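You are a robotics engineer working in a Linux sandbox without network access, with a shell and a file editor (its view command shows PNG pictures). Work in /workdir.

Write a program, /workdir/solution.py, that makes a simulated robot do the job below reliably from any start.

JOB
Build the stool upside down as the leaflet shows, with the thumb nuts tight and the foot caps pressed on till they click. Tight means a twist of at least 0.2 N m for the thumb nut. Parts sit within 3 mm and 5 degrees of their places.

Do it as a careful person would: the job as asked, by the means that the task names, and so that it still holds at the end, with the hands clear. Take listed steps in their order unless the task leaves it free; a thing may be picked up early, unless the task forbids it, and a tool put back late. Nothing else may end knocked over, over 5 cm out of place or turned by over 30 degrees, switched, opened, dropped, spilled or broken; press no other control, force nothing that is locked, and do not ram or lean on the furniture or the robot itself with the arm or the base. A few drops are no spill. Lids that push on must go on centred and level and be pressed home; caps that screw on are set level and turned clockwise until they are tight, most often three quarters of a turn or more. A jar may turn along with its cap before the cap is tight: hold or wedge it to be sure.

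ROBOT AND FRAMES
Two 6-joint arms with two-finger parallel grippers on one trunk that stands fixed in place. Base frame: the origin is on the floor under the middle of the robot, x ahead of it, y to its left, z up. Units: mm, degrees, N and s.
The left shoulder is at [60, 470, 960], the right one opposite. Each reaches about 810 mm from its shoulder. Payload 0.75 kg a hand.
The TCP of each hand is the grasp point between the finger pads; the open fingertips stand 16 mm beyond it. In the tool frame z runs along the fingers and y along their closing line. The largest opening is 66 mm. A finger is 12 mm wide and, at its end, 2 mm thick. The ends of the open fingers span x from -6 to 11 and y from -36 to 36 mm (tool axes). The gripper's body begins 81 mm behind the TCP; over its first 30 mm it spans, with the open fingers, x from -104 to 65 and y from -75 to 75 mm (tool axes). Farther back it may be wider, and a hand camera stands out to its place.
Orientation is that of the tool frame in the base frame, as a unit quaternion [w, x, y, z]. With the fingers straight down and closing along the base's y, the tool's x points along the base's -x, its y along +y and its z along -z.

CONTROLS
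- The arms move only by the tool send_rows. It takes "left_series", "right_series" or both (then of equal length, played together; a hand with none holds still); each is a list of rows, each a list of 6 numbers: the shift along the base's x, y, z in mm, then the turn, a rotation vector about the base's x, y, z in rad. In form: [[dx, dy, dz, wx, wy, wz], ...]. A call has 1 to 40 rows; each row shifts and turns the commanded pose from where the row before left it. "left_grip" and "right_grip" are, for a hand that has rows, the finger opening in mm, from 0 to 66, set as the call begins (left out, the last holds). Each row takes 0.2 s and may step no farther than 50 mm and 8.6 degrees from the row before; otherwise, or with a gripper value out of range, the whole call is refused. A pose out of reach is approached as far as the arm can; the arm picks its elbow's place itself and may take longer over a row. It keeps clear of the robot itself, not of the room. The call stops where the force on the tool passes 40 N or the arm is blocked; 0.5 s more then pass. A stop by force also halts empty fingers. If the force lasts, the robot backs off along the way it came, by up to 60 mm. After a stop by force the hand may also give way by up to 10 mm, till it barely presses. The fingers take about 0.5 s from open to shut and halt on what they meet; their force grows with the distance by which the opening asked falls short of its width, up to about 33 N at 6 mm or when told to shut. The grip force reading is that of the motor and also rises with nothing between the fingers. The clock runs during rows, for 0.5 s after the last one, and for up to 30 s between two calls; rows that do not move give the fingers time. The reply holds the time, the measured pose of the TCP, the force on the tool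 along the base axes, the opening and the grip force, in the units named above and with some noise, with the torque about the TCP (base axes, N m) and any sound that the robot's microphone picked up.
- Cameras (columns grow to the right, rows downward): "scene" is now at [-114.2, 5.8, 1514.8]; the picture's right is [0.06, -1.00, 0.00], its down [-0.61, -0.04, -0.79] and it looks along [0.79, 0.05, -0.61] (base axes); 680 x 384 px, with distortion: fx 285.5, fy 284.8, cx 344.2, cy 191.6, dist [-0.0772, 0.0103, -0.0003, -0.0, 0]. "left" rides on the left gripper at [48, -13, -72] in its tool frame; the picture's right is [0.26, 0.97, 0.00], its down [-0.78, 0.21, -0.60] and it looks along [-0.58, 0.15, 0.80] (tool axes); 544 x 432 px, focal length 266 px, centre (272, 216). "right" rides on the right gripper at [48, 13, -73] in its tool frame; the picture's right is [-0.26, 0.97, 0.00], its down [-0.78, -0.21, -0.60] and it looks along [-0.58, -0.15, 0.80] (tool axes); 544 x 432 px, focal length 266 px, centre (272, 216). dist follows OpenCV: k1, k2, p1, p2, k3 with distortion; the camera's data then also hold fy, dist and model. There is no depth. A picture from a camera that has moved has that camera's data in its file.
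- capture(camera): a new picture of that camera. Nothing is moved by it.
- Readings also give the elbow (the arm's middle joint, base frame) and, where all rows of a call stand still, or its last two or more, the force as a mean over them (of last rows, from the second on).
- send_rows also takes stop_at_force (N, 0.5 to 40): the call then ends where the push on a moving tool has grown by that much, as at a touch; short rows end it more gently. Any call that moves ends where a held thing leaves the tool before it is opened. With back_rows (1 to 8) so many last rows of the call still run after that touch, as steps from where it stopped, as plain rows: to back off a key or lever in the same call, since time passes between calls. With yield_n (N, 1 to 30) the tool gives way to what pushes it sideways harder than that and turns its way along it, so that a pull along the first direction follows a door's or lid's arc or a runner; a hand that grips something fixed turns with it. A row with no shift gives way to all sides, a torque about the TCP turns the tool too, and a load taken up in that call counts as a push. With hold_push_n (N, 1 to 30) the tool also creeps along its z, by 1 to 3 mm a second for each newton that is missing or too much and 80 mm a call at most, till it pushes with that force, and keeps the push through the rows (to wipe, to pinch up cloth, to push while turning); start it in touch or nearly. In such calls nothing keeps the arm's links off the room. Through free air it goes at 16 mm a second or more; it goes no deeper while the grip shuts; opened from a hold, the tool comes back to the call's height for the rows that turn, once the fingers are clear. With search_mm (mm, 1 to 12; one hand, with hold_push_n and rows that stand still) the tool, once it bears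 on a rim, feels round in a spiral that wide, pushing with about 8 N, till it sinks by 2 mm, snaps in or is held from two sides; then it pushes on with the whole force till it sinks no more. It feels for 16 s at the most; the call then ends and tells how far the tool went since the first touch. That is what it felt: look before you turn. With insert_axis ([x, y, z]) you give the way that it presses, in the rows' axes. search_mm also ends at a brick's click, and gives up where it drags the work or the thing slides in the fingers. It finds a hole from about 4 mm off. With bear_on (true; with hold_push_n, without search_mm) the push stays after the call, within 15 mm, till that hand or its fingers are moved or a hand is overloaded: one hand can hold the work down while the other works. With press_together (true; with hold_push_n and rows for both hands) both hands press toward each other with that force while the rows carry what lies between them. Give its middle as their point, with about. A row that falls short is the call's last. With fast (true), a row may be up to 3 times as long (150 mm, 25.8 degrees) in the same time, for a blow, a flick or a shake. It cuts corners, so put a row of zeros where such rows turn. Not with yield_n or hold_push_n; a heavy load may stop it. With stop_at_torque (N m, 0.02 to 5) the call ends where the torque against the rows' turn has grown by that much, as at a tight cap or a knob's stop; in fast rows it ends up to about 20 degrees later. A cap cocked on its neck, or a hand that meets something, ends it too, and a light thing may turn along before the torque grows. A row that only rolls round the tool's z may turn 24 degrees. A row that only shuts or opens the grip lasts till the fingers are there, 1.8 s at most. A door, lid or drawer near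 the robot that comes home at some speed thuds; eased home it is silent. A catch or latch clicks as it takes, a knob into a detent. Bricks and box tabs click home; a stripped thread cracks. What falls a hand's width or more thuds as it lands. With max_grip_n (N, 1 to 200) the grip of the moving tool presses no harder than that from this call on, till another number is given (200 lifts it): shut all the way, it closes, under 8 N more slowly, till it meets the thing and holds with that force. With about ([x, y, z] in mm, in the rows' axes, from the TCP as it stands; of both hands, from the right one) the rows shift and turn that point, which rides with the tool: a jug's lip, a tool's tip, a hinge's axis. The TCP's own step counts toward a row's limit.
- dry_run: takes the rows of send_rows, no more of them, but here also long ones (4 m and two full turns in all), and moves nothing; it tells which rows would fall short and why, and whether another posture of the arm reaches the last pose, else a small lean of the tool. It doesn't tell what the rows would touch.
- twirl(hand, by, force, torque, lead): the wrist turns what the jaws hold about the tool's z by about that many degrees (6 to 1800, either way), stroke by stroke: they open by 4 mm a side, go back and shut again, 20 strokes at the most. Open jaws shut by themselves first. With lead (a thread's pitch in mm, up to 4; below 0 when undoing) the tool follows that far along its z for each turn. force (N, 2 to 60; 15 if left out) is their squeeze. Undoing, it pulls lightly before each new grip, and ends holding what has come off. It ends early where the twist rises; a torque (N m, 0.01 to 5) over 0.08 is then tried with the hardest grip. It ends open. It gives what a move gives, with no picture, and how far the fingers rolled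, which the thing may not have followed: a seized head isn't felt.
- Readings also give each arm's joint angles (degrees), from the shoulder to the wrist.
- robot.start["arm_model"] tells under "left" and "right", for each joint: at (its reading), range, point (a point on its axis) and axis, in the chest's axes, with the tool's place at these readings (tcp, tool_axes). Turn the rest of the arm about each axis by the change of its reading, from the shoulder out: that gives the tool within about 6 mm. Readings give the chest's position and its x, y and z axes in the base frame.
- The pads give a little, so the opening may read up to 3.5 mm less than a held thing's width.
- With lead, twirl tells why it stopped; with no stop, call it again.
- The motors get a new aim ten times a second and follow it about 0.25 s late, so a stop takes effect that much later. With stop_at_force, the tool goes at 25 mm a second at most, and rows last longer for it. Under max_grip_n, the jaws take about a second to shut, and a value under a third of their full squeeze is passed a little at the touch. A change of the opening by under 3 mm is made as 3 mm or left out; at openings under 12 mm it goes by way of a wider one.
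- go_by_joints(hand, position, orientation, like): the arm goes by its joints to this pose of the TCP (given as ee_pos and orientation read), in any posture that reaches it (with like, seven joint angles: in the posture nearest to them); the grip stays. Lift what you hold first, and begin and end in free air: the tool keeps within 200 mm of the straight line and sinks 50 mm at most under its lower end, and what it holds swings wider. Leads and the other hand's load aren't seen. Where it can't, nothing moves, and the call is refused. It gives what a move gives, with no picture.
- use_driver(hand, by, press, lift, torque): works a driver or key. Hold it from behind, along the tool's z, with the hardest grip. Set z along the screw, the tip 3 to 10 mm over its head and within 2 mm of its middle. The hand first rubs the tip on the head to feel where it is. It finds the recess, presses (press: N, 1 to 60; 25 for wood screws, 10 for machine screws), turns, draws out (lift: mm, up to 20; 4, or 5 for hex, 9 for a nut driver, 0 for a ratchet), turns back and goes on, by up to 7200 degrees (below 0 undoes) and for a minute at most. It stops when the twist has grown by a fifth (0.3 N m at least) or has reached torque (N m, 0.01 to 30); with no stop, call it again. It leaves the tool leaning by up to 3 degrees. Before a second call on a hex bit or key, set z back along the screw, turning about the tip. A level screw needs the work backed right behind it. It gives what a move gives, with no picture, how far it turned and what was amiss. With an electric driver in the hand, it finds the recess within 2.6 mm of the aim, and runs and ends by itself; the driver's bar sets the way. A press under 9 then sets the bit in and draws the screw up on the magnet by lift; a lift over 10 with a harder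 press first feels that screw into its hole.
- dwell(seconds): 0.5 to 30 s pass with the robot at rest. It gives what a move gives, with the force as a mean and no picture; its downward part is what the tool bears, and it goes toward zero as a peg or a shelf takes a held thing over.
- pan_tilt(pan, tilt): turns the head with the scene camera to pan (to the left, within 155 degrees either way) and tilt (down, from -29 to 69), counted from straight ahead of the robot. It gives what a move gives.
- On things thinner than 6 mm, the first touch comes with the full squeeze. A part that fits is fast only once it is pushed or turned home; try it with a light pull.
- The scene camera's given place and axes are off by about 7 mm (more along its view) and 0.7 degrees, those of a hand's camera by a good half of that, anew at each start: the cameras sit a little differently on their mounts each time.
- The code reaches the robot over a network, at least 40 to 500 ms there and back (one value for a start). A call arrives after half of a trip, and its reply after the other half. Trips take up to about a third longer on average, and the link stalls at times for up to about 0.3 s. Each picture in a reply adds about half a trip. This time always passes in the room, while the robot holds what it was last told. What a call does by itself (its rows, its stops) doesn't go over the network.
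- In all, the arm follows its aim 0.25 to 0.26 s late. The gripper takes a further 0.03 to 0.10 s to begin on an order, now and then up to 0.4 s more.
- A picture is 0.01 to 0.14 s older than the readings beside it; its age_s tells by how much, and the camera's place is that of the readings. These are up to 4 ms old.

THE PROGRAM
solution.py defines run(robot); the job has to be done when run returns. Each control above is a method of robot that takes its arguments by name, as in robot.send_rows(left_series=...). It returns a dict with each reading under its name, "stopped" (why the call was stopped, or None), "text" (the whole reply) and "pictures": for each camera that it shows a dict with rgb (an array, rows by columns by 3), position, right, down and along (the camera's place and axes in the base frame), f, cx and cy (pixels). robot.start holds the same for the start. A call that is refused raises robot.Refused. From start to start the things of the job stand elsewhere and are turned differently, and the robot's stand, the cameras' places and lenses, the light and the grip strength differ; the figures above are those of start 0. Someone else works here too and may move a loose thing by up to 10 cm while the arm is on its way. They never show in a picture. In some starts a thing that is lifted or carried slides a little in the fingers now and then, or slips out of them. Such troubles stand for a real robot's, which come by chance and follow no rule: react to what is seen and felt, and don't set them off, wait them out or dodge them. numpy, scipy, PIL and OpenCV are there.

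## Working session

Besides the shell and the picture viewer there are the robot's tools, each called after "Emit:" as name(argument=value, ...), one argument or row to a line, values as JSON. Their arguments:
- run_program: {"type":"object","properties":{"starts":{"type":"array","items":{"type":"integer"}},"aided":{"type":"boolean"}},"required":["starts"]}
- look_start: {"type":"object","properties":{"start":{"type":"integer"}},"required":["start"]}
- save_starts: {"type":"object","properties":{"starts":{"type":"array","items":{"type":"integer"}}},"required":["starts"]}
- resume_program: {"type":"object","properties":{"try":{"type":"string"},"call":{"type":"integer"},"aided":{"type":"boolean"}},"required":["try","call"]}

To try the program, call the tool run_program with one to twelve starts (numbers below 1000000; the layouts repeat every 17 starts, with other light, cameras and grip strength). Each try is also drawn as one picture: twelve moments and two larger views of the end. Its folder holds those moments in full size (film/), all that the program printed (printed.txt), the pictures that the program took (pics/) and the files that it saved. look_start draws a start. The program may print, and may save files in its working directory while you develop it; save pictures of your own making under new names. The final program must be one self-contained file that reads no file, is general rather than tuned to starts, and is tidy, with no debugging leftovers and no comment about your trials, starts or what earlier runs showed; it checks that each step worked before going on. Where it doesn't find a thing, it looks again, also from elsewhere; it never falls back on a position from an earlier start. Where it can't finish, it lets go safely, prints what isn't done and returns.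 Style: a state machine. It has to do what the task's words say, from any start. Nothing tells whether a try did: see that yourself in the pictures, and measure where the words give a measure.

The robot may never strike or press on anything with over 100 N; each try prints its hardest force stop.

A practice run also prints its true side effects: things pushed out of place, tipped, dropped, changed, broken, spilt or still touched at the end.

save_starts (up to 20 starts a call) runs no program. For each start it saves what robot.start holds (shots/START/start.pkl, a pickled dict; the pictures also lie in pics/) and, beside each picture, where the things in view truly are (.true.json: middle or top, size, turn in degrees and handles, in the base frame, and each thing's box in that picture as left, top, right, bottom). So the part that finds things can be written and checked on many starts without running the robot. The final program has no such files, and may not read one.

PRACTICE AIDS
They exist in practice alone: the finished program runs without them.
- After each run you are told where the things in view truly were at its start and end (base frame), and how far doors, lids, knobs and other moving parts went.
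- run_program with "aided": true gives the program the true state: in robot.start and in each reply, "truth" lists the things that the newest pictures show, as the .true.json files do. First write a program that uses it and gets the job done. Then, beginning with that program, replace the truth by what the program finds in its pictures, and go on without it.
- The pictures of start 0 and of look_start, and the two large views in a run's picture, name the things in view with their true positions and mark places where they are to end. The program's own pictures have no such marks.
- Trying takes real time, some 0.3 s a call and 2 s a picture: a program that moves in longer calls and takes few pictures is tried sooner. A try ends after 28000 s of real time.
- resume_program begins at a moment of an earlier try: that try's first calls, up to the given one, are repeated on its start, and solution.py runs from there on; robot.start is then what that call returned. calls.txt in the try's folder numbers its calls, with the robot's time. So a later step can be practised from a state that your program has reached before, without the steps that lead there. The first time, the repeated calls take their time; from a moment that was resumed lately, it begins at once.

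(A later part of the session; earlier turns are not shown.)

```bash
cd /workdir; ls; wc -l src/*.py dev/*.py
```

```text
dev
pics
runs
shots
solution.py
src
start0
v
   199 src/a_geom.py
   107 src/b_pic.py
    73 src/c_fit.py
    66 src/d_kin.py
    69 src/e_parts.py
   142 src/f_belief.py
   105 src/f_find.py
   216 src/g_arm.py
   196 src/h_world.py
   114 src/j_cell.py
    15 dev/an1.py
    35 dev/an2.py
    10 dev/an3.py
     8 dev/an4.py
    14 dev/an5.py
     8 dev/an6.py
    21 dev/an7.py
    11 dev/an8.py
    14 dev/ba1.py
    18 dev/ba2.py
    56 dev/ba3.py
    11 dev/ba4.py
    35 dev/base.py
    41 dev/base2.py
     9 dev/build.py
    27 dev/e1.py
     9 dev/e2.py
    45 dev/e3.py
    26 dev/e4.py
     8 dev/f1.py
    22 dev/f2.py
    64 dev/f3.py
    14 dev/f4.py
    51 dev/harness.py
    26 dev/kin.py
    64 dev/lib.py
    16 dev/mktruth.py
    17 dev/mktruth2.py
    34 dev/models.py
    19 dev/mont.py
    12 dev/plot.py
     7 dev/t1.py
    22 dev/t2.py
     5 dev/t3.py
     8 dev/t4.py
    18 dev/t5.py
    33 dev/t6.py
    23 dev/topview.py
    24 dev/x1.py
    18 dev/x2.py
    17 dev/x3.py
    22 dev/x4.py
    21 dev/x5.py
    28 dev/x6.py
    10 dev/x7.py
    71 dev/xlib.py
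  2374 total
```

```bash
cd /workdir; cat src/a_geom.py src/b_pic.py src/c_fit.py
```

```text
import enum
import itertools
import math

import cv2
import numpy as np
from scipy import linalg, ndimage, optimize
from scipy.spatial.transform import Rotation

X, Y, Z = np.eye(3)
TABLE_Z = 740.0


# ---------------------------------------------------------------- geometry

def unit(v):
    return v / np.maximum(np.linalg.norm(v, axis=-1, keepdims=True), 1e-12)


def turn(vector):
    return Rotation.from_rotvec(vector).as_matrix()


def turn_of(matrix):
    return Rotation.from_matrix(matrix).as_rotvec()


def wrap(degrees, period=360.0):
    return (degrees + period / 2) % period - period / 2


def heading(v):
    return np.degrees(np.arctan2(v[..., 1], v[..., 0]))


def sigmoid(x):
    return 0.5 + 0.5 * np.tanh(x / 2)


def about(axis, degrees):
    """A turn, or an array of turns, about the x (0), y (1) or z (2) axis."""
    angle = np.radians(degrees)
    i, j = (axis + 1) % 3, (axis + 2) % 3
    r = np.zeros(np.shape(angle) + (3, 3))
    r[..., axis, axis] = 1
    r[..., i, i] = r[..., j, j] = np.cos(angle)
    r[..., j, i] = np.sin(angle)
    r[..., i, j] = -r[..., j, i]
    return r


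def beyond(value, limit, scale):
    """A cost that is nil up to the limit and grows with the square of the excess."""
    return np.square(np.maximum((value - limit) / scale, 0))


class Pose:
    """A rigid placement, or an array of them: axes as the columns of r, origin at t."""

    def __init__(self, r=None, t=(0, 0, 0)):
        self.r = np.eye(3) if r is None else np.array(r, float)
        self.t = np.array(t, float)

    @staticmethod
    def flat(x, y, z, yaw=0.0):
        return Pose(about(2, yaw), (x, y, z))

    def __mul__(self, other):
        return Pose(self.r @ other.r, (self.r @ other.t[..., None])[..., 0] + self.t)

    def __call__(self, points):
        points = np.asarray(points, float)
        return points @ self.r.swapaxes(-1, -2) + (self.t[..., None, :] if points.ndim > 1 else self.t)

    def __getitem__(self, index):
        return Pose(self.r[index], np.broadcast_to(self.t, self.r.shape[:-1])[index])

    @property
    def inv(self):
        return Pose(self.r.swapaxes(-1, -2), -(self.t[..., None, :] @ self.r)[..., 0, :])

    @property
    def yaw(self):
        return heading(self.r[..., 0])

    @property
    def lean(self):
        return np.degrees(np.arccos(np.clip(self.r[..., 2, 2], -1, 1)))

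    def shifted(self, shift):
        return Pose(self.r, self.t + shift)

    def nudged(self, twist):
        """Shifted and turned about its own origin, along the parent's axes."""
        return Pose(turn(twist[3:]) @ self.r, self.t + twist[:3])

    def minus(self, other):
        return np.r_[self.t - other.t, turn_of(self.r @ other.r.T)]


# ---------------------------------------------------------------- shapes

def circle(radius, centre=(0, 0), sides=32):
    a = np.arange(sides) * 2 * np.pi / sides
    return np.c_[np.cos(a), np.sin(a)] * radius * (1 + 3.3 / sides ** 2) + centre


def oblong(x0, x1, y0, y1):
    return np.array([[x0, y0], [x1, y0], [x1, y1], [x0, y1]], float)


def rounded_square(half, radius, steps=5):
    corners = []
    for k in range(4):
        a = np.radians(90 * k + np.linspace(0, 90, steps))
        centre = (half - radius) * np.sign([np.cos(a[1]), np.sin(a[1])])
        corners.append(centre + radius * np.c_[np.cos(a), np.sin(a)])
    return np.vstack(corners)


def along(outline, z, count):
    """Points spread evenly along a closed outline, at this height."""
    closed = np.vstack([outline, outline[:1]])
    way = np.r_[0, np.cumsum(np.linalg.norm(np.diff(closed, axis=0), axis=1))]
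    marks = (np.arange(count) + 0.5) * way[-1] / count
    return np.c_[np.interp(marks, way, closed[:, 0]), np.interp(marks, way, closed[:, 1]), np.full(count, z)]


def grid(*axes):
    return np.array(list(itertools.product(*axes)), float)


class Solid:
    """A convex solid made of like outlines stacked along z."""

    def __init__(self, levels, paint, creases=False):
        self.paint = paint
        v = np.array([np.c_[ring, np.full(len(ring), z)] for ring, z in levels])
        m, n, _ = v.shape
        ahead = np.roll(v, -1, axis=1)
        sides = unit(np.cross(ahead[:-1] - v[:-1], v[1:] - v[:-1])).reshape(-1, 3)
        self.normals = np.vstack([sides, -Z, Z])
        self.offsets = np.r_[np.sum(sides * v[:-1].reshape(-1, 3), 1), -v[0, 0, 2], v[-1, 0, 2]]
        face = np.arange((m - 1) * n).reshape(m - 1, n)
        below = np.vstack([np.full(n, face.size), face])
        above = np.vstack([face, np.full(n, face.size + 1)])
        self.starts = np.vstack([v.reshape(-1, 3), v[:-1].reshape(-1, 3)])
        self.ends = np.vstack([ahead.reshape(-1, 3), v[1:].reshape(-1, 3)])
        self.left = np.r_[below.ravel(), np.roll(face, 1, axis=1).ravel()]
        self.right = np.r_[above.ravel(), face.ravel()]
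        bend = np.sum(self.normals[self.left] * self.normals[self.right], 1)
        self.sharp = (bend < 0.5) & creases
        self.corners = v.reshape(-1, 3)
        self.centre = self.corners.mean(0)
        self.radius = np.linalg.norm(self.corners - self.centre, axis=1).max()

    def edges(self, eye):
        """Edges that face the eye: their numbers, and whether each is an outline."""
        facing = self.normals @ eye > self.offsets
        outline = facing[self.left] != facing[self.right]
        index = np.flatnonzero(outline | (self.sharp & facing[self.left]))
        return index, outline[index]

    def hides(self, points, eye, grow=-0.15):
        """Which of the points it hides from the eye."""
        rays = eye - points
        along = np.clip(np.sum((self.centre - points) * rays, 1) / np.sum(rays ** 2, 1), 0, 1)
        gap = np.linalg.norm(points + along[:, None] * rays - self.centre, axis=1)
        near = np.flatnonzero(gap < self.radius + abs(grow))
        room = self.offsets + grow - points[near] @ self.normals.T
        rate = rays[near] @ self.normals.T
        cut = room / np.where(abs(rate) < 1e-9, 1e-9, rate)
        first = np.where(rate <= -1e-9, cut, 0).max(1, initial=0)
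        last = np.where(rate > -1e-9, cut, 1).min(1, initial=1)
        hidden = np.zeros(len(points), bool)
        hidden[near] = first < last
        return hidden


class Hole:
    """The upper rim of a hole."""

    def __init__(self, centre, radius, paint):
        self.paint = paint
        self.centre = np.array(centre, float)
        self.starts = np.c_[circle(radius, centre[:2]), np.full(32, centre[2])]
        self.ends = np.roll(self.starts, -1, axis=0)

    def edges(self, eye):
        count = len(self.starts) if eye[2] > self.centre[2] else 0
        return np.arange(count), np.zeros(count, bool)


def turned(profile, paint, centre=(0, 0), sides=32, creases=False):
    return Solid([(circle(r, centre, sides), z) for r, z in profile], paint, creases)


def prism(outline, z0, z1, paint, creases=True):
    return Solid([(outline, z0), (outline, z1)], paint, creases)


# ---------------------------------------------------------------- pictures

TABLE_CHROMA = np.array([-0.17, -0.10])


class Picture:
    """A pinhole picture, with the likelihood of each material at each pixel."""

    def __init__(self, data, cast=None):
        self.f = float(data["f"])
        self.centre = np.array([data["cx"], data["cy"]]) - 0.5
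        axes = np.array([data["right"], data["down"], data["along"]], float).T
        self.given = Pose(Rotation.from_matrix(axes).as_matrix(), data["position"])
        self.pose = self.given
        rgb = np.asarray(data["rgb"])
        self.size = np.array(rgb.shape[1::-1])
        if data.get("dist") is not None:
            lens = np.array([[self.f, 0, self.centre[0]], [0, data.get("fy", self.f), self.centre[1]], [0, 0, 1]])
            ideal = lens.copy()
            ideal[1, 1] = self.f
            rgb = cv2.undistort(rgb, lens, np.asarray(data["dist"], float), None, ideal)
        self.rgb = rgb.astype(np.float32)
        self.smooth = cv2.GaussianBlur(self.rgb, (0, 0), 0.6)
        self.blocked, self.claimed = np.zeros((2,) + rgb.shape[:2], np.uint8)
        self._sort_colours(cast)

    def _sort_colours(self, cast):
        soft = cv2.GaussianBlur(self.rgb, (0, 0), 0.9) + 4
        chroma = np.log(soft[..., [0, 2]] / soft[..., 1:2])
        self.grey = soft.mean(2)
        guess = TABLE_CHROMA + ((0.0, -0.09) if cast is None else cast)
        lit = (self.grey > 45) & (chroma[..., 0] < guess[0] + 0.09)
        greens = chroma[lit & (np.linalg.norm(chroma - guess, axis=2) < 0.17)]
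        self.cast = guess - TABLE_CHROMA
        if len(greens) > 4000:
            guess = np.median(greens, 0)
            self.cast = np.median(greens[np.linalg.norm(greens - guess, axis=1) < 0.07], 0) - TABLE_CHROMA
        red, blue = np.moveaxis(chroma - self.cast.astype(np.float32), 2, 0)
        green = sigmoid((-red - 0.075) / 0.02)
        self.bluish = blue > 0.08
        wood = sigmoid((red - 0.10) / 0.025) * sigmoid((red + 0.52 * blue) / 0.018)
        gold = sigmoid((-blue - 0.17) / 0.03) * sigmoid((red + 0.03) / 0.025) * (1 - wood)
        neutral = np.clip(1 - green - wood - gold, 0, 1)
        self.level = float(np.percentile(self.grey[green > 0.5], 70)) if np.sum(green > 0.5) > 4000 else 110.0
        light = np.clip(np.log(4 * self.grey / self.level) / 1.5, 0, 1)
        hued = np.maximum(green, (wood + gold) * sigmoid((self.grey - 24) / 2))
        self.paint = {"green": green, "wood": wood, "gold": gold, "steel": neutral * (0.3 + 0.7 * light),
                      "black": (1 - hued) * (1 - 0.5 * light ** 2), "dark": -np.log(self.grey) / 1.2}

    def project(self, points, pose=None):
        seen = (pose or self.pose).inv(points)
        return seen[..., :2] / np.maximum(seen[..., 2:], 1e-3) * self.f + self.centre

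    def rays(self, pixels):
        flat = (np.asarray(pixels, float) - self.centre) / self.f
        return np.concatenate([flat, np.ones_like(flat[..., :1])], -1) @ self.pose.r.T

    def on_level(self, pixels, z):
        rays = self.rays(pixels)
        return self.pose.t + rays * ((z - self.pose.t[2]) / np.minimum(rays[..., 2:], -1e-3))

    def shows(self, pixels, margin=3):
        inside = np.all((pixels > margin) & (pixels < self.size - 1 - margin), -1)
        return inside & (read_at(self.blocked, pixels) == 0)

    def cover(self, mask, corners, margin=2):
        """Marks in the mask what a convex thing with these corners covers."""
        seen = self.pose.inv(corners)
        if np.sum(seen[:, 2] > 5) < 3:
            return
        seen[:, 2] = np.maximum(seen[:, 2], 5)
        hull = cv2.convexHull(np.clip(self.project(self.pose(seen)), -2e4, 2e4).round().astype(np.int32))
        cv2.fillConvexPoly(mask, hull, 1)
        cv2.polylines(mask, [hull], True, 1, 2 * margin + 1)

    def seek(self, pixels, normals, outline, paint, reach):
        """How far along each normal the edge lies, and how far that is to be trusted."""
        steps = np.arange(-reach - 4, reach + 4.01, 0.5)
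        line = pixels[:, None] + steps[None, :, None] * normals[:, None]
        across = normals[:, None, ::-1] * (0.9, -0.9)
        colour = sum(read_at(self.smooth, line + k * across) for k in (-1, 0, 1)) / 3
        slope = np.linalg.norm(np.gradient(colour, 0.5, axis=1), axis=2)
        strength = slope / np.sqrt(colour.mean(2) + 20)
        inner = np.cumsum(read_at(self.paint[paint], line), 1)
        drop = np.zeros_like(inner)
        drop[:, 6:-6] = (2 * inner[:, 6:-6] - inner[:, :-12] - inner[:, 12:]) / 6
        peak = (slope >= np.roll(slope, 1, 1)) & (slope > np.roll(slope, -1, 1)) & (abs(steps) <= reach)
        clear = strength / (strength + 0.8)
        merit = np.where(outline[:, None], np.clip(drop - 0.12, 0, 0.6) / 0.6 * np.sqrt(clear), 0.7 * clear * (strength > 0.3))
        merit = merit * peak * (1 - 0.5 * (steps / reach) ** 2)
        best = np.clip(merit.argmax(1), 2, len(steps) - 3)
        rows = np.arange(len(pixels))
        before, top, after = (slope[rows, best + k] for k in (-2, 0, 2))
        shift = steps[best] + np.clip(0.5 * (after - before) / np.maximum(2 * top - before - after, 1e-6), -0.5, 0.5)
        usable = self.shows(pixels + normals * shift[:, None])
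        return shift, merit[rows, best] * usable


def read_at(image, pixels):
    flat = np.asarray(pixels, np.float32).reshape(-1, 2)
    count = len(flat)
    padded = np.zeros((count // 1024 + 1, 1024, 2), np.float32)
    padded.reshape(-1, 2)[:count] = flat
    values = cv2.remap(image, padded, None, cv2.INTER_LINEAR, borderMode=cv2.BORDER_REPLICATE)
    return values.reshape((-1,) + image.shape[2:])[:count].reshape(np.shape(pixels)[:-1] + image.shape[2:])


# ---------------------------------------------------------------- fitting shapes to pictures

class Edges:
    """Points on a shape's edges, each with the line in a picture on which it was found."""

    def __init__(self, picture, shape, pose, reach, screens=(), step=3.0):
        eye = pose.inv(picture.pose.t)
        found = [self._sample(part, eye, picture.f / step) for part in shape]
        self.part = np.concatenate([np.full(len(f[0]), k) for k, f in enumerate(found)])
        self.edge, self.along, self.points, tangents, self.outline = (np.concatenate(c) for c in zip(*found))
        world = pose(self.points)
        self.pixels = picture.project(world)
        keep = picture.shows(self.pixels) & (picture.pose.inv(world)[:, 2] > 15)
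        for other, place in [(shape, pose), *screens]:
            index = np.flatnonzero(keep)
            local, other_eye = place.inv(world[index]), place.inv(picture.pose.t)
            for part in other:
                if isinstance(part, Solid):
                    keep[index[part.hides(local, other_eye)]] = False
        ahead = picture.project(pose(self.points + 0.05 * tangents))
        normals = unit((ahead - self.pixels)[:, ::-1] * (1, -1))
        inward = np.array([part.centre for part in shape])[self.part] - self.points
        inward = picture.project(pose(self.points + 0.05 * unit(inward))) - self.pixels
        self.normals = normals * -np.sign(np.sum(normals * inward, 1))[:, None]
        self.shift, self.weight = np.zeros((2, len(world)))
        self._keep(keep)
        paints = np.array([part.paint for part in shape])[self.part]
        for paint in np.unique(paints):
            k = paints == paint
            self.shift[k], self.weight[k] = picture.seek(self.pixels[k], self.normals[k], self.outline[k], paint, reach)
        self.expected = len(self.points)
        self._keep(self.weight > 0.05)
        self.pixels = self.pixels + self.normals * self.shift[:, None]

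    @staticmethod
    def _sample(part, eye, density):
        index, outline = part.edges(eye)
        a, b = part.starts[index], part.ends[index]
        length = np.minimum(np.linalg.norm(unit(a - eye) - unit(b - eye), axis=1) * density, 60)
        ends = np.cumsum(length)
        total = length.sum()
        count = max(int(total), min(int(2.5 * total), 20))
        marks = (np.arange(count) + 0.5) * total / max(count, 1)
        k = np.searchsorted(ends, marks)
        along = 1 - (ends[k] - marks) / length[k]
        return index[k], along, a[k] + along[:, None] * (b - a)[k], unit(b - a)[k], outline[k]

    def _keep(self, keep):
        for name in ("part", "edge", "along", "points", "outline", "pixels", "normals", "shift", "weight"):
            setattr(self, name, getattr(self, name)[keep])

    def misfit(self, picture, pose, camera=None):
        return np.sum((picture.project(pose(self.points), camera) - self.pixels) * self.normals, 1)

    def support(self, picture, pose):
        """The share of the edges in view that the picture bears out."""
        return np.sum((abs(self.misfit(picture, pose)) < 1.0) & (self.weight > 0.2)) / max(self.expected, 1)

    def equations(self, picture, pose, scale):
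        """Normal equations for a shift and turn of the shape; a common thickening of its outline is left free."""
        world = pose(self.points)
        seen = picture.pose.inv(world)
        slope = np.c_[self.normals, -np.sum(self.normals * seen[:, :2], 1) / seen[:, 2]] * picture.f / seen[:, 2:]
        slope = slope @ picture.pose.r.T
        rows = np.c_[slope, np.cross(world - pose.t, slope), self.outline]
        misfit = self.misfit(picture, pose)
        weight = self.weight / (1 + (misfit / scale) ** 2) / (0.6 * max(scale, 0.5)) ** 2
        weight *= (1 + len(weight) / 12) ** -0.6
        normal, pull = rows.T @ (rows * weight[:, None]), rows.T @ (weight * misfit)
        share = normal[:6, 6] / (normal[6, 6] + 0.25 ** -2)
        return normal[:6, :6] - np.outer(share, normal[6, :6]), pull[:6] - share * pull[6]
```

```bash
cd /workdir; cat src/d_kin.py src/e_parts.py src/f_belief.py
```

```text
# ---------------------------------------------------------------- the arm's links

SIDES = {"left": 1, "right": -1}
UPPER_ARM, FOREARM, HAND = np.array([59.55, 0, 300.0]), 300.0, 199.72
TOOL_AXES = np.array([-Z, Y, X]).T
DOWN = np.diag([-1.0, 1.0, -1.0])
JOINT_LOW = np.array([-175, -104, 2, -175, -105, -175.0])
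JOINT_HIGH = np.array([175, 70, 178, 175, 126, 175.0])


class Links:
    """Where the links of an arm lie, for one set of angles or an array of them."""

    def __init__(self, shoulder, q):
        waist = about(2, q[..., 0])
        self.shoulder = shoulder
        self.elbow = shoulder + waist @ about(1, q[..., 1]) @ UPPER_ARM
        fore = waist @ about(1, q[..., 1] + q[..., 2] - 90)
        self.wrist = self.elbow + FOREARM * fore[..., 0]
        hand = fore @ about(0, q[..., 3]) @ about(1, q[..., 4])
        self.tool = Pose(hand @ about(0, q[..., 5]) @ TOOL_AXES, self.wrist + HAND * hand[..., 0])
        self.frames = waist, fore, hand

    @property
    def axes(self):
        waist, fore, hand = self.frames
        return np.array([Z, waist[:, 1], waist[:, 1], fore[:, 0], hand[:, 1], hand[:, 0]])

    @property
    def pivots(self):
        return np.array([self.shoulder, self.shoulder, self.elbow, self.wrist, self.wrist, self.wrist])

    def rates(self, point):
        """The shift of a point on the hand and its turn, for each degree of each joint."""
        axes = self.axes
        return np.radians(np.c_[np.cross(axes, point - self.pivots), axes].T)

    def moments(self, point):
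        """The torque on each joint, in N m, of one newton hung from this point."""
        axes, levers = self.axes, point - self.pivots
        return (levers[:, 0] * axes[:, 1] - levers[:, 1] * axes[:, 0]) / 1000

    def loads(self):
        """The torque of the arm's own weight on each joint, in N m."""
        upper = 7.8 * self.moments(0.3 * self.shoulder + 0.7 * self.elbow) * (1, 1, 0, 0, 0, 0)
        fore = 7.4 * self.moments(0.37 * self.elbow + 0.63 * self.wrist) * (1, 1, 1, 0, 0, 0)
        return upper + fore + 7.0 * self.moments(self.tool((-10, 0, -122)))


def solve_joints(shoulder, tool, near=None):
    """The angles that give this pose, elbow up; not numbers where the wrist is out of reach."""
    d = tool.t - HAND * tool.r[..., 2] - shoulder
    span, upper = np.linalg.norm(d, axis=-1), np.linalg.norm(UPPER_ARM)
    span = np.where((span > 100) & (span < upper + FOREARM - 0.5), span, np.nan)
    rise = np.degrees(np.arcsin(d[..., 2] / span))
    kink = math.degrees(math.atan2(UPPER_ARM[0], UPPER_ARM[2]))
    at_shoulder = np.degrees(np.arccos((upper ** 2 + span ** 2 - FOREARM ** 2) / (2 * upper * span)))
    at_wrist = np.degrees(np.arccos((FOREARM ** 2 + span ** 2 - upper ** 2) / (2 * FOREARM * span)))
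    q1, q2, pitch = heading(d), 90 - kink - rise - at_shoulder, at_wrist - rise
    m = (about(2, q1) @ about(1, pitch)).swapaxes(-1, -2) @ tool.r @ TOOL_AXES.T
    wrist = np.degrees([np.arctan2(m[..., 1, 0], -m[..., 2, 0]), np.arccos(np.clip(m[..., 0, 0], -1, 1)),
                        np.arctan2(m[..., 0, 1], m[..., 0, 2])])
    q = np.stack([q1, q2, pitch + 90 - q2, *wrist], -1)
    return q if near is None else near + wrap(q - near)


# ---------------------------------------------------------------- the parts

SEAT_HALF, SEAT_TOP, STUD_TOP, STUD_AT, POST_AT = 150.0, 22.0, 42.0, 70.0, 125.0
POST_TOP, PLATE_TOP, STRAP_TOP, WASHER_TOP, NUT_TOP, CAP_TOP, CAP_DEPTH = 178.0, 3.0, 5.0, 2.0, 17.0, 24.0, 18.0
REST_TOP, PEG_TOP, PEGS = 14.0, 18.0, (-75, -25, 25, 75)
PLATE_HOLE = np.array([55.0, 55.0, 0.0])
CORNERS = np.array([(-1, -1), (1, -1), (1, 1), (-1, 1)])


class Kind:
    """A kind of thing: its shape, the boxes that it fills, and points inside and outside by which it is spotted."""

    def __init__(self, name, period, boxes, shape=(), paint=None, inside=(), outside=()):
        self.name, self.period, self.shape, self.paint = name, period, shape, paint
        self.boxes = np.array(boxes, float).reshape(-1, 3, 2)
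        self.inside, self.outside = (np.vstack(p) if p else None for p in (inside, outside))
        self.corners = np.vstack([grid(*box) for box in self.boxes])
        self.middle = (self.corners.min(0) + self.corners.max(0)) / 2
        self.least_support = 0.2 if paint == "black" else 0.3


def seat_kind():
    levels = [(2, 0), (0, 2), (0, SEAT_TOP - 2), (2, SEAT_TOP)]
    shape = [Solid([(rounded_square(SEAT_HALF - inset, 12 - inset), z) for inset, z in levels], "wood")]
    boxes = [(-SEAT_HALF, SEAT_HALF, -SEAT_HALF, SEAT_HALF, 0, SEAT_TOP)]
    for x, y in CORNERS * STUD_AT:
        shape.append(turned([(3, SEAT_TOP), (3, STUD_TOP - 0.8), (2.2, STUD_TOP)], "steel", (x, y), 16))
        boxes.append((x - 3, x + 3, y - 3, y + 3, SEAT_TOP, STUD_TOP))
    for corner, place in itertools.product(CORNERS, ((125, 49), (49, 125))):
        shape.append(turned([(2, SEAT_TOP), (2, 29), (0.8, 31)], "steel", corner * place, 8))
    return Kind("seat", 90, boxes, shape, "wood", [along(rounded_square(142, 12), SEAT_TOP, 40), along(circle(50), SEAT_TOP, 8)],
                [along(rounded_square(165, 20), 11, 40)])


def leg_kind():
    plate = np.array([[8, 8], [82, 8], [82, 66], [66, 82], [8, 82]], float)
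    shape = [prism(rounded_square(8, 1.2, 2), 0, POST_TOP, "gold"),
             prism(oblong(8, 88, -7.8, 7.8), 0, 15.8, "gold"), prism(oblong(-7.8, 7.8, 8, 88), 0, 15.8, "gold"),
             prism(plate, 0, PLATE_TOP, "gold"), Hole(PLATE_HOLE + PLATE_TOP * Z, 3.4, "gold"),
             Hole((76, 0, 16), 2.3, "gold"), Hole((0, 76, 16), 2.3, "gold")]
    boxes = [(-8, 8, -8, 8, 0, POST_TOP), (8, 88, -8, 8, 0, 16), (-8, 8, 8, 88, 0, 16), (8, 82, 8, 82, 0, PLATE_TOP)]
    inside = [grid([0], [0], range(30, 171, 10)), along(oblong(0, 73, 0, 73), 6, 20), along(circle(18, (38, 38)), 6, 4)]
    outside = [along(oblong(-22, 98, -22, 98), 6, 28), grid((-15, 15), (-15, 15), (90, 130, 170))]
    return Kind("leg", 360, boxes, shape, "gold", inside, outside)


SEAT, LEG = seat_kind(), leg_kind()
STRAP = Kind("strap", 180, (-85, 85, -12, 12, 0, STRAP_TOP),
             [prism(oblong(-85, 85, -12, 12), 0, STRAP_TOP, "black", False),
              *(Hole((x, 0, STRAP_TOP), 4.4, "black") for x in (-STUD_AT, STUD_AT))],
             "black", [along(oblong(-80, 80, -7, 7), 4, 30)], [along(oblong(-93, 93, -20, 20), 4, 40)])
WASHER = Kind("washer", 0, (-9, 9, -9, 9, 0, WASHER_TOP),
              [turned([(10, 0), (10, WASHER_TOP)], "steel"), Hole((0, 0, WASHER_TOP), 3.5, "steel")],
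              "steel", [along(circle(7), 2, 12)], [along(circle(14), 2, 16)])
NUT = Kind("nut", 0, (-12, 12, -12, 12, 0, NUT_TOP),
           [turned([(13, 7), (13, NUT_TOP - 1), (12, NUT_TOP)], "black"), turned([(7, 0), (7, 7)], "black"),
            Hole((0, 0, NUT_TOP), 3.4, "black")],
           "black", [along(circle(9), 12, 12), along(circle(4), 12, 4)], [along(circle(23), 12, 20)])
CAP = Kind("cap", 90, (-11, 11, -11, 11, 0, CAP_TOP), [prism(oblong(-10.9, 10.9, -10.9, 10.9), 0, CAP_TOP - 0.2, "black")],
           "black", [NUT.inside], [NUT.outside])
RACK = Kind("washer board", 180, [(-100, 100, -18, 18, 0, 6), *((x - 4, x + 4, -4, 4, 0, 21) for x in PEGS)],
            [prism(oblong(-100, 100, -18, 18), 0, 6, "wood", False)],
            "wood", [along(oblong(-95, 95, -12, 12), 6, 30)], [along(oblong(-110, 110, -28, 28), 6, 40)])
REST = Kind("strap rest", 180, [(x - 7, x + 7, -30, 30, 0, REST_TOP) for x in (-46, 46)])
LEAFLET = Kind("leaflet", 360, (0, 120, -212, 212, 0, 300), (), "steel",
               [grid([3], np.linspace(-200, 200, 21), [8]), grid([10], (-204, -198, 198, 204), [30])],
               [grid([-12], np.linspace(-200, 200, 21), [0]), grid([10], (-232, -222, 222, 232), [30])])


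# ---------------------------------------------------------------- what is known, and how well

def spread(shift, tilt, yaw=None):
    """Standard deviations of a pose, from mm along its three axes and degrees."""
    return np.r_[np.broadcast_to(shift, 3), np.radians([tilt, tilt, tilt if yaw is None else yaw])]


def carried(pose_r, lever):
    """Maps a shift and turn in the given axes to the shift and turn of a point at the end of the lever."""
    rates = np.zeros((6, 6))
    rates[:3, :3] = rates[3:, 3:] = pose_r
    rates[:3, 3:] = np.cross(pose_r.T, lever).T
    return rates


class Belief:
    """A Kalman filter over the errors of the arms and the poses of the things."""

    def __init__(self):
        self.cov = np.zeros((0, 0))
        self.members = []

    def add(self, member, sigmas):
        count = len(self.cov)
        member.block = np.arange(count, count + len(sigmas))
        self.cov = np.pad(self.cov, (0, len(sigmas)))
        self.members.append(member)
        self.fade(member.block, sigmas)

    def fade(self, block, sigmas, kept=0.0):
        """Forgets all but a share of what was learnt about these entries."""
        self.cov[block] *= kept
        self.cov[:, block] *= kept
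        self.cov[block, block] += (1 - kept ** 2) * np.square(sigmas)

    def loosen(self, thing, sigmas, pivot=None, kept=1.0):
        """Allows for the thing having shifted and turned about a point, both in the frame of what bears it."""
        lever = carried(np.eye(3), np.zeros(3) if pivot is None else thing.pose.t - pivot)
        self.fade(thing.block, 0, kept)
        self.cov[np.ix_(thing.block, thing.block)] += lever @ np.diag(np.square(sigmas)) @ lever.T

    def hand_over(self, thing, bearer, pose, sigmas, pivot=None):
        thing.bearer, thing.pose = bearer, pose
        self.loosen(thing, sigmas, pivot, 0.0)

    def correct(self, change):
        for member in self.members:
            member.correct(change[member.block])

    def observe(self, rates, miss, sigmas):
        """Learns that what changes at these rates is off by so much."""
        lead = self.cov @ rates.T
        gain = np.linalg.solve(rates @ lead + np.diag(np.square(sigmas)), lead.T).T
        self.cov -= gain @ lead.T
        self.correct(gain @ miss)

    def between(self, thing, camera):
        """How the thing moves in the camera's view with each entry."""
        origin = thing.place.t
        return thing.rates(origin, len(self.cov)) - camera.rates(origin, len(self.cov))

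    def blur(self, thing, camera, picture, cov):
        """By how many pixels the thing may be off in the picture."""
        rates = self.between(thing, camera)
        place, local = thing.place, rates @ cov @ rates.T
        points = place(np.vstack([part.starts[::max(len(part.starts) // 6, 1)] for part in thing.shape[:4]]))
        points = points[picture.shows(picture.project(points), -150)]
        worst = 0.0
        for point in points:
            lever = carried(np.eye(3), point - place.t)[:3]
            worst = max(worst, np.sqrt(np.trace(lever @ local @ lever.T) / 2) / max(np.linalg.norm(point - picture.pose.t), 60))
        return worst * picture.f

    def fit(self, picture, camera, things, screens):
        """Fits the things to the picture and learns from those that it bears out. Returns their support."""
        support = {}
        while things:
            total, cov, found = self._converge(picture, camera, things, screens)
            support.update({t: e.support(picture, t.place) for t, e in found.items() if e.expected >= 12})
            doubted = [t for t in things if t in support and support[t] < t.kind.least_support]
            if not doubted:
                self.cov = (cov + cov.T) / 2
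                break
            self.correct(-total)
            picture.pose = camera.place
            things = [t for t in things if t not in doubted]
        return support

    def _converge(self, picture, camera, things, screens):
        total, cov = np.zeros(len(self.cov)), self.cov
        widest = {t: 26.0 for t in things}
        for stage in range(7):
            reach = {t: float(np.clip(round(2.5 * self.blur(t, camera, picture, cov) + 1.5), 2 + (stage == 0), widest[t])) for t in things}
            if stage:
                reach = {t: max(reach[t], round(0.35 * widest[t])) for t in things}
            widest = {t: max(2.0, round(0.7 * reach[t])) for t in things}
            found = {}
            for t in things:
                others = [(s.shape, s.place) for s in screens if s is not t]
                found[t] = Edges(picture, t.shape, t.place, reach[t], others)
            used = [t for t in things if found[t].expected >= 12 and len(found[t].points) >= 5]
            if not used:
                break
            for step in range(3):
                rates = np.vstack([self.between(t, camera) for t in used])
                scales = [reach[t] * (0.4, 0.28, 0.22)[step] for t in used]
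                normals, pulls = zip(*(found[t].equations(picture, t.place, s) for t, s in zip(used, scales)))
                normal, lead = linalg.block_diag(*normals), self.cov @ rates.T
                gain = np.linalg.solve(np.eye(len(rates)) + rates @ lead @ normal, lead.T).T
                change = gain @ (normal @ rates @ total - np.concatenate(pulls))
                self.correct(change - total)
                total, picture.pose = change, camera.place
            cov = self.cov - gain @ normal @ lead.T
            if max(reach.values()) <= 2:
                break
        return total, cov, found


class Thing:
    """Something with a pose relative to what bears it: the table, the seat or a hand."""

    def __init__(self, pose, bearer=None, kind=None):
        self.kind, self.pose, self.bearer = kind, pose, bearer
        self.loose, self.clarity = True, 0.0

    @property
    def shape(self):
        return self.kind.shape

    @property
    def place(self):
        return self.bearer.place * self.pose if self.bearer else self.pose

    def correct(self, change):
        self.pose = self.pose.nudged(change)

    def rates(self, point, size):
        rates = self.bearer.rates(point, size) if self.bearer else np.zeros((6, size))
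        rates[:, self.block] += carried(self.bearer.place.r if self.bearer else np.eye(3), point - self.place.t)
        return rates
```

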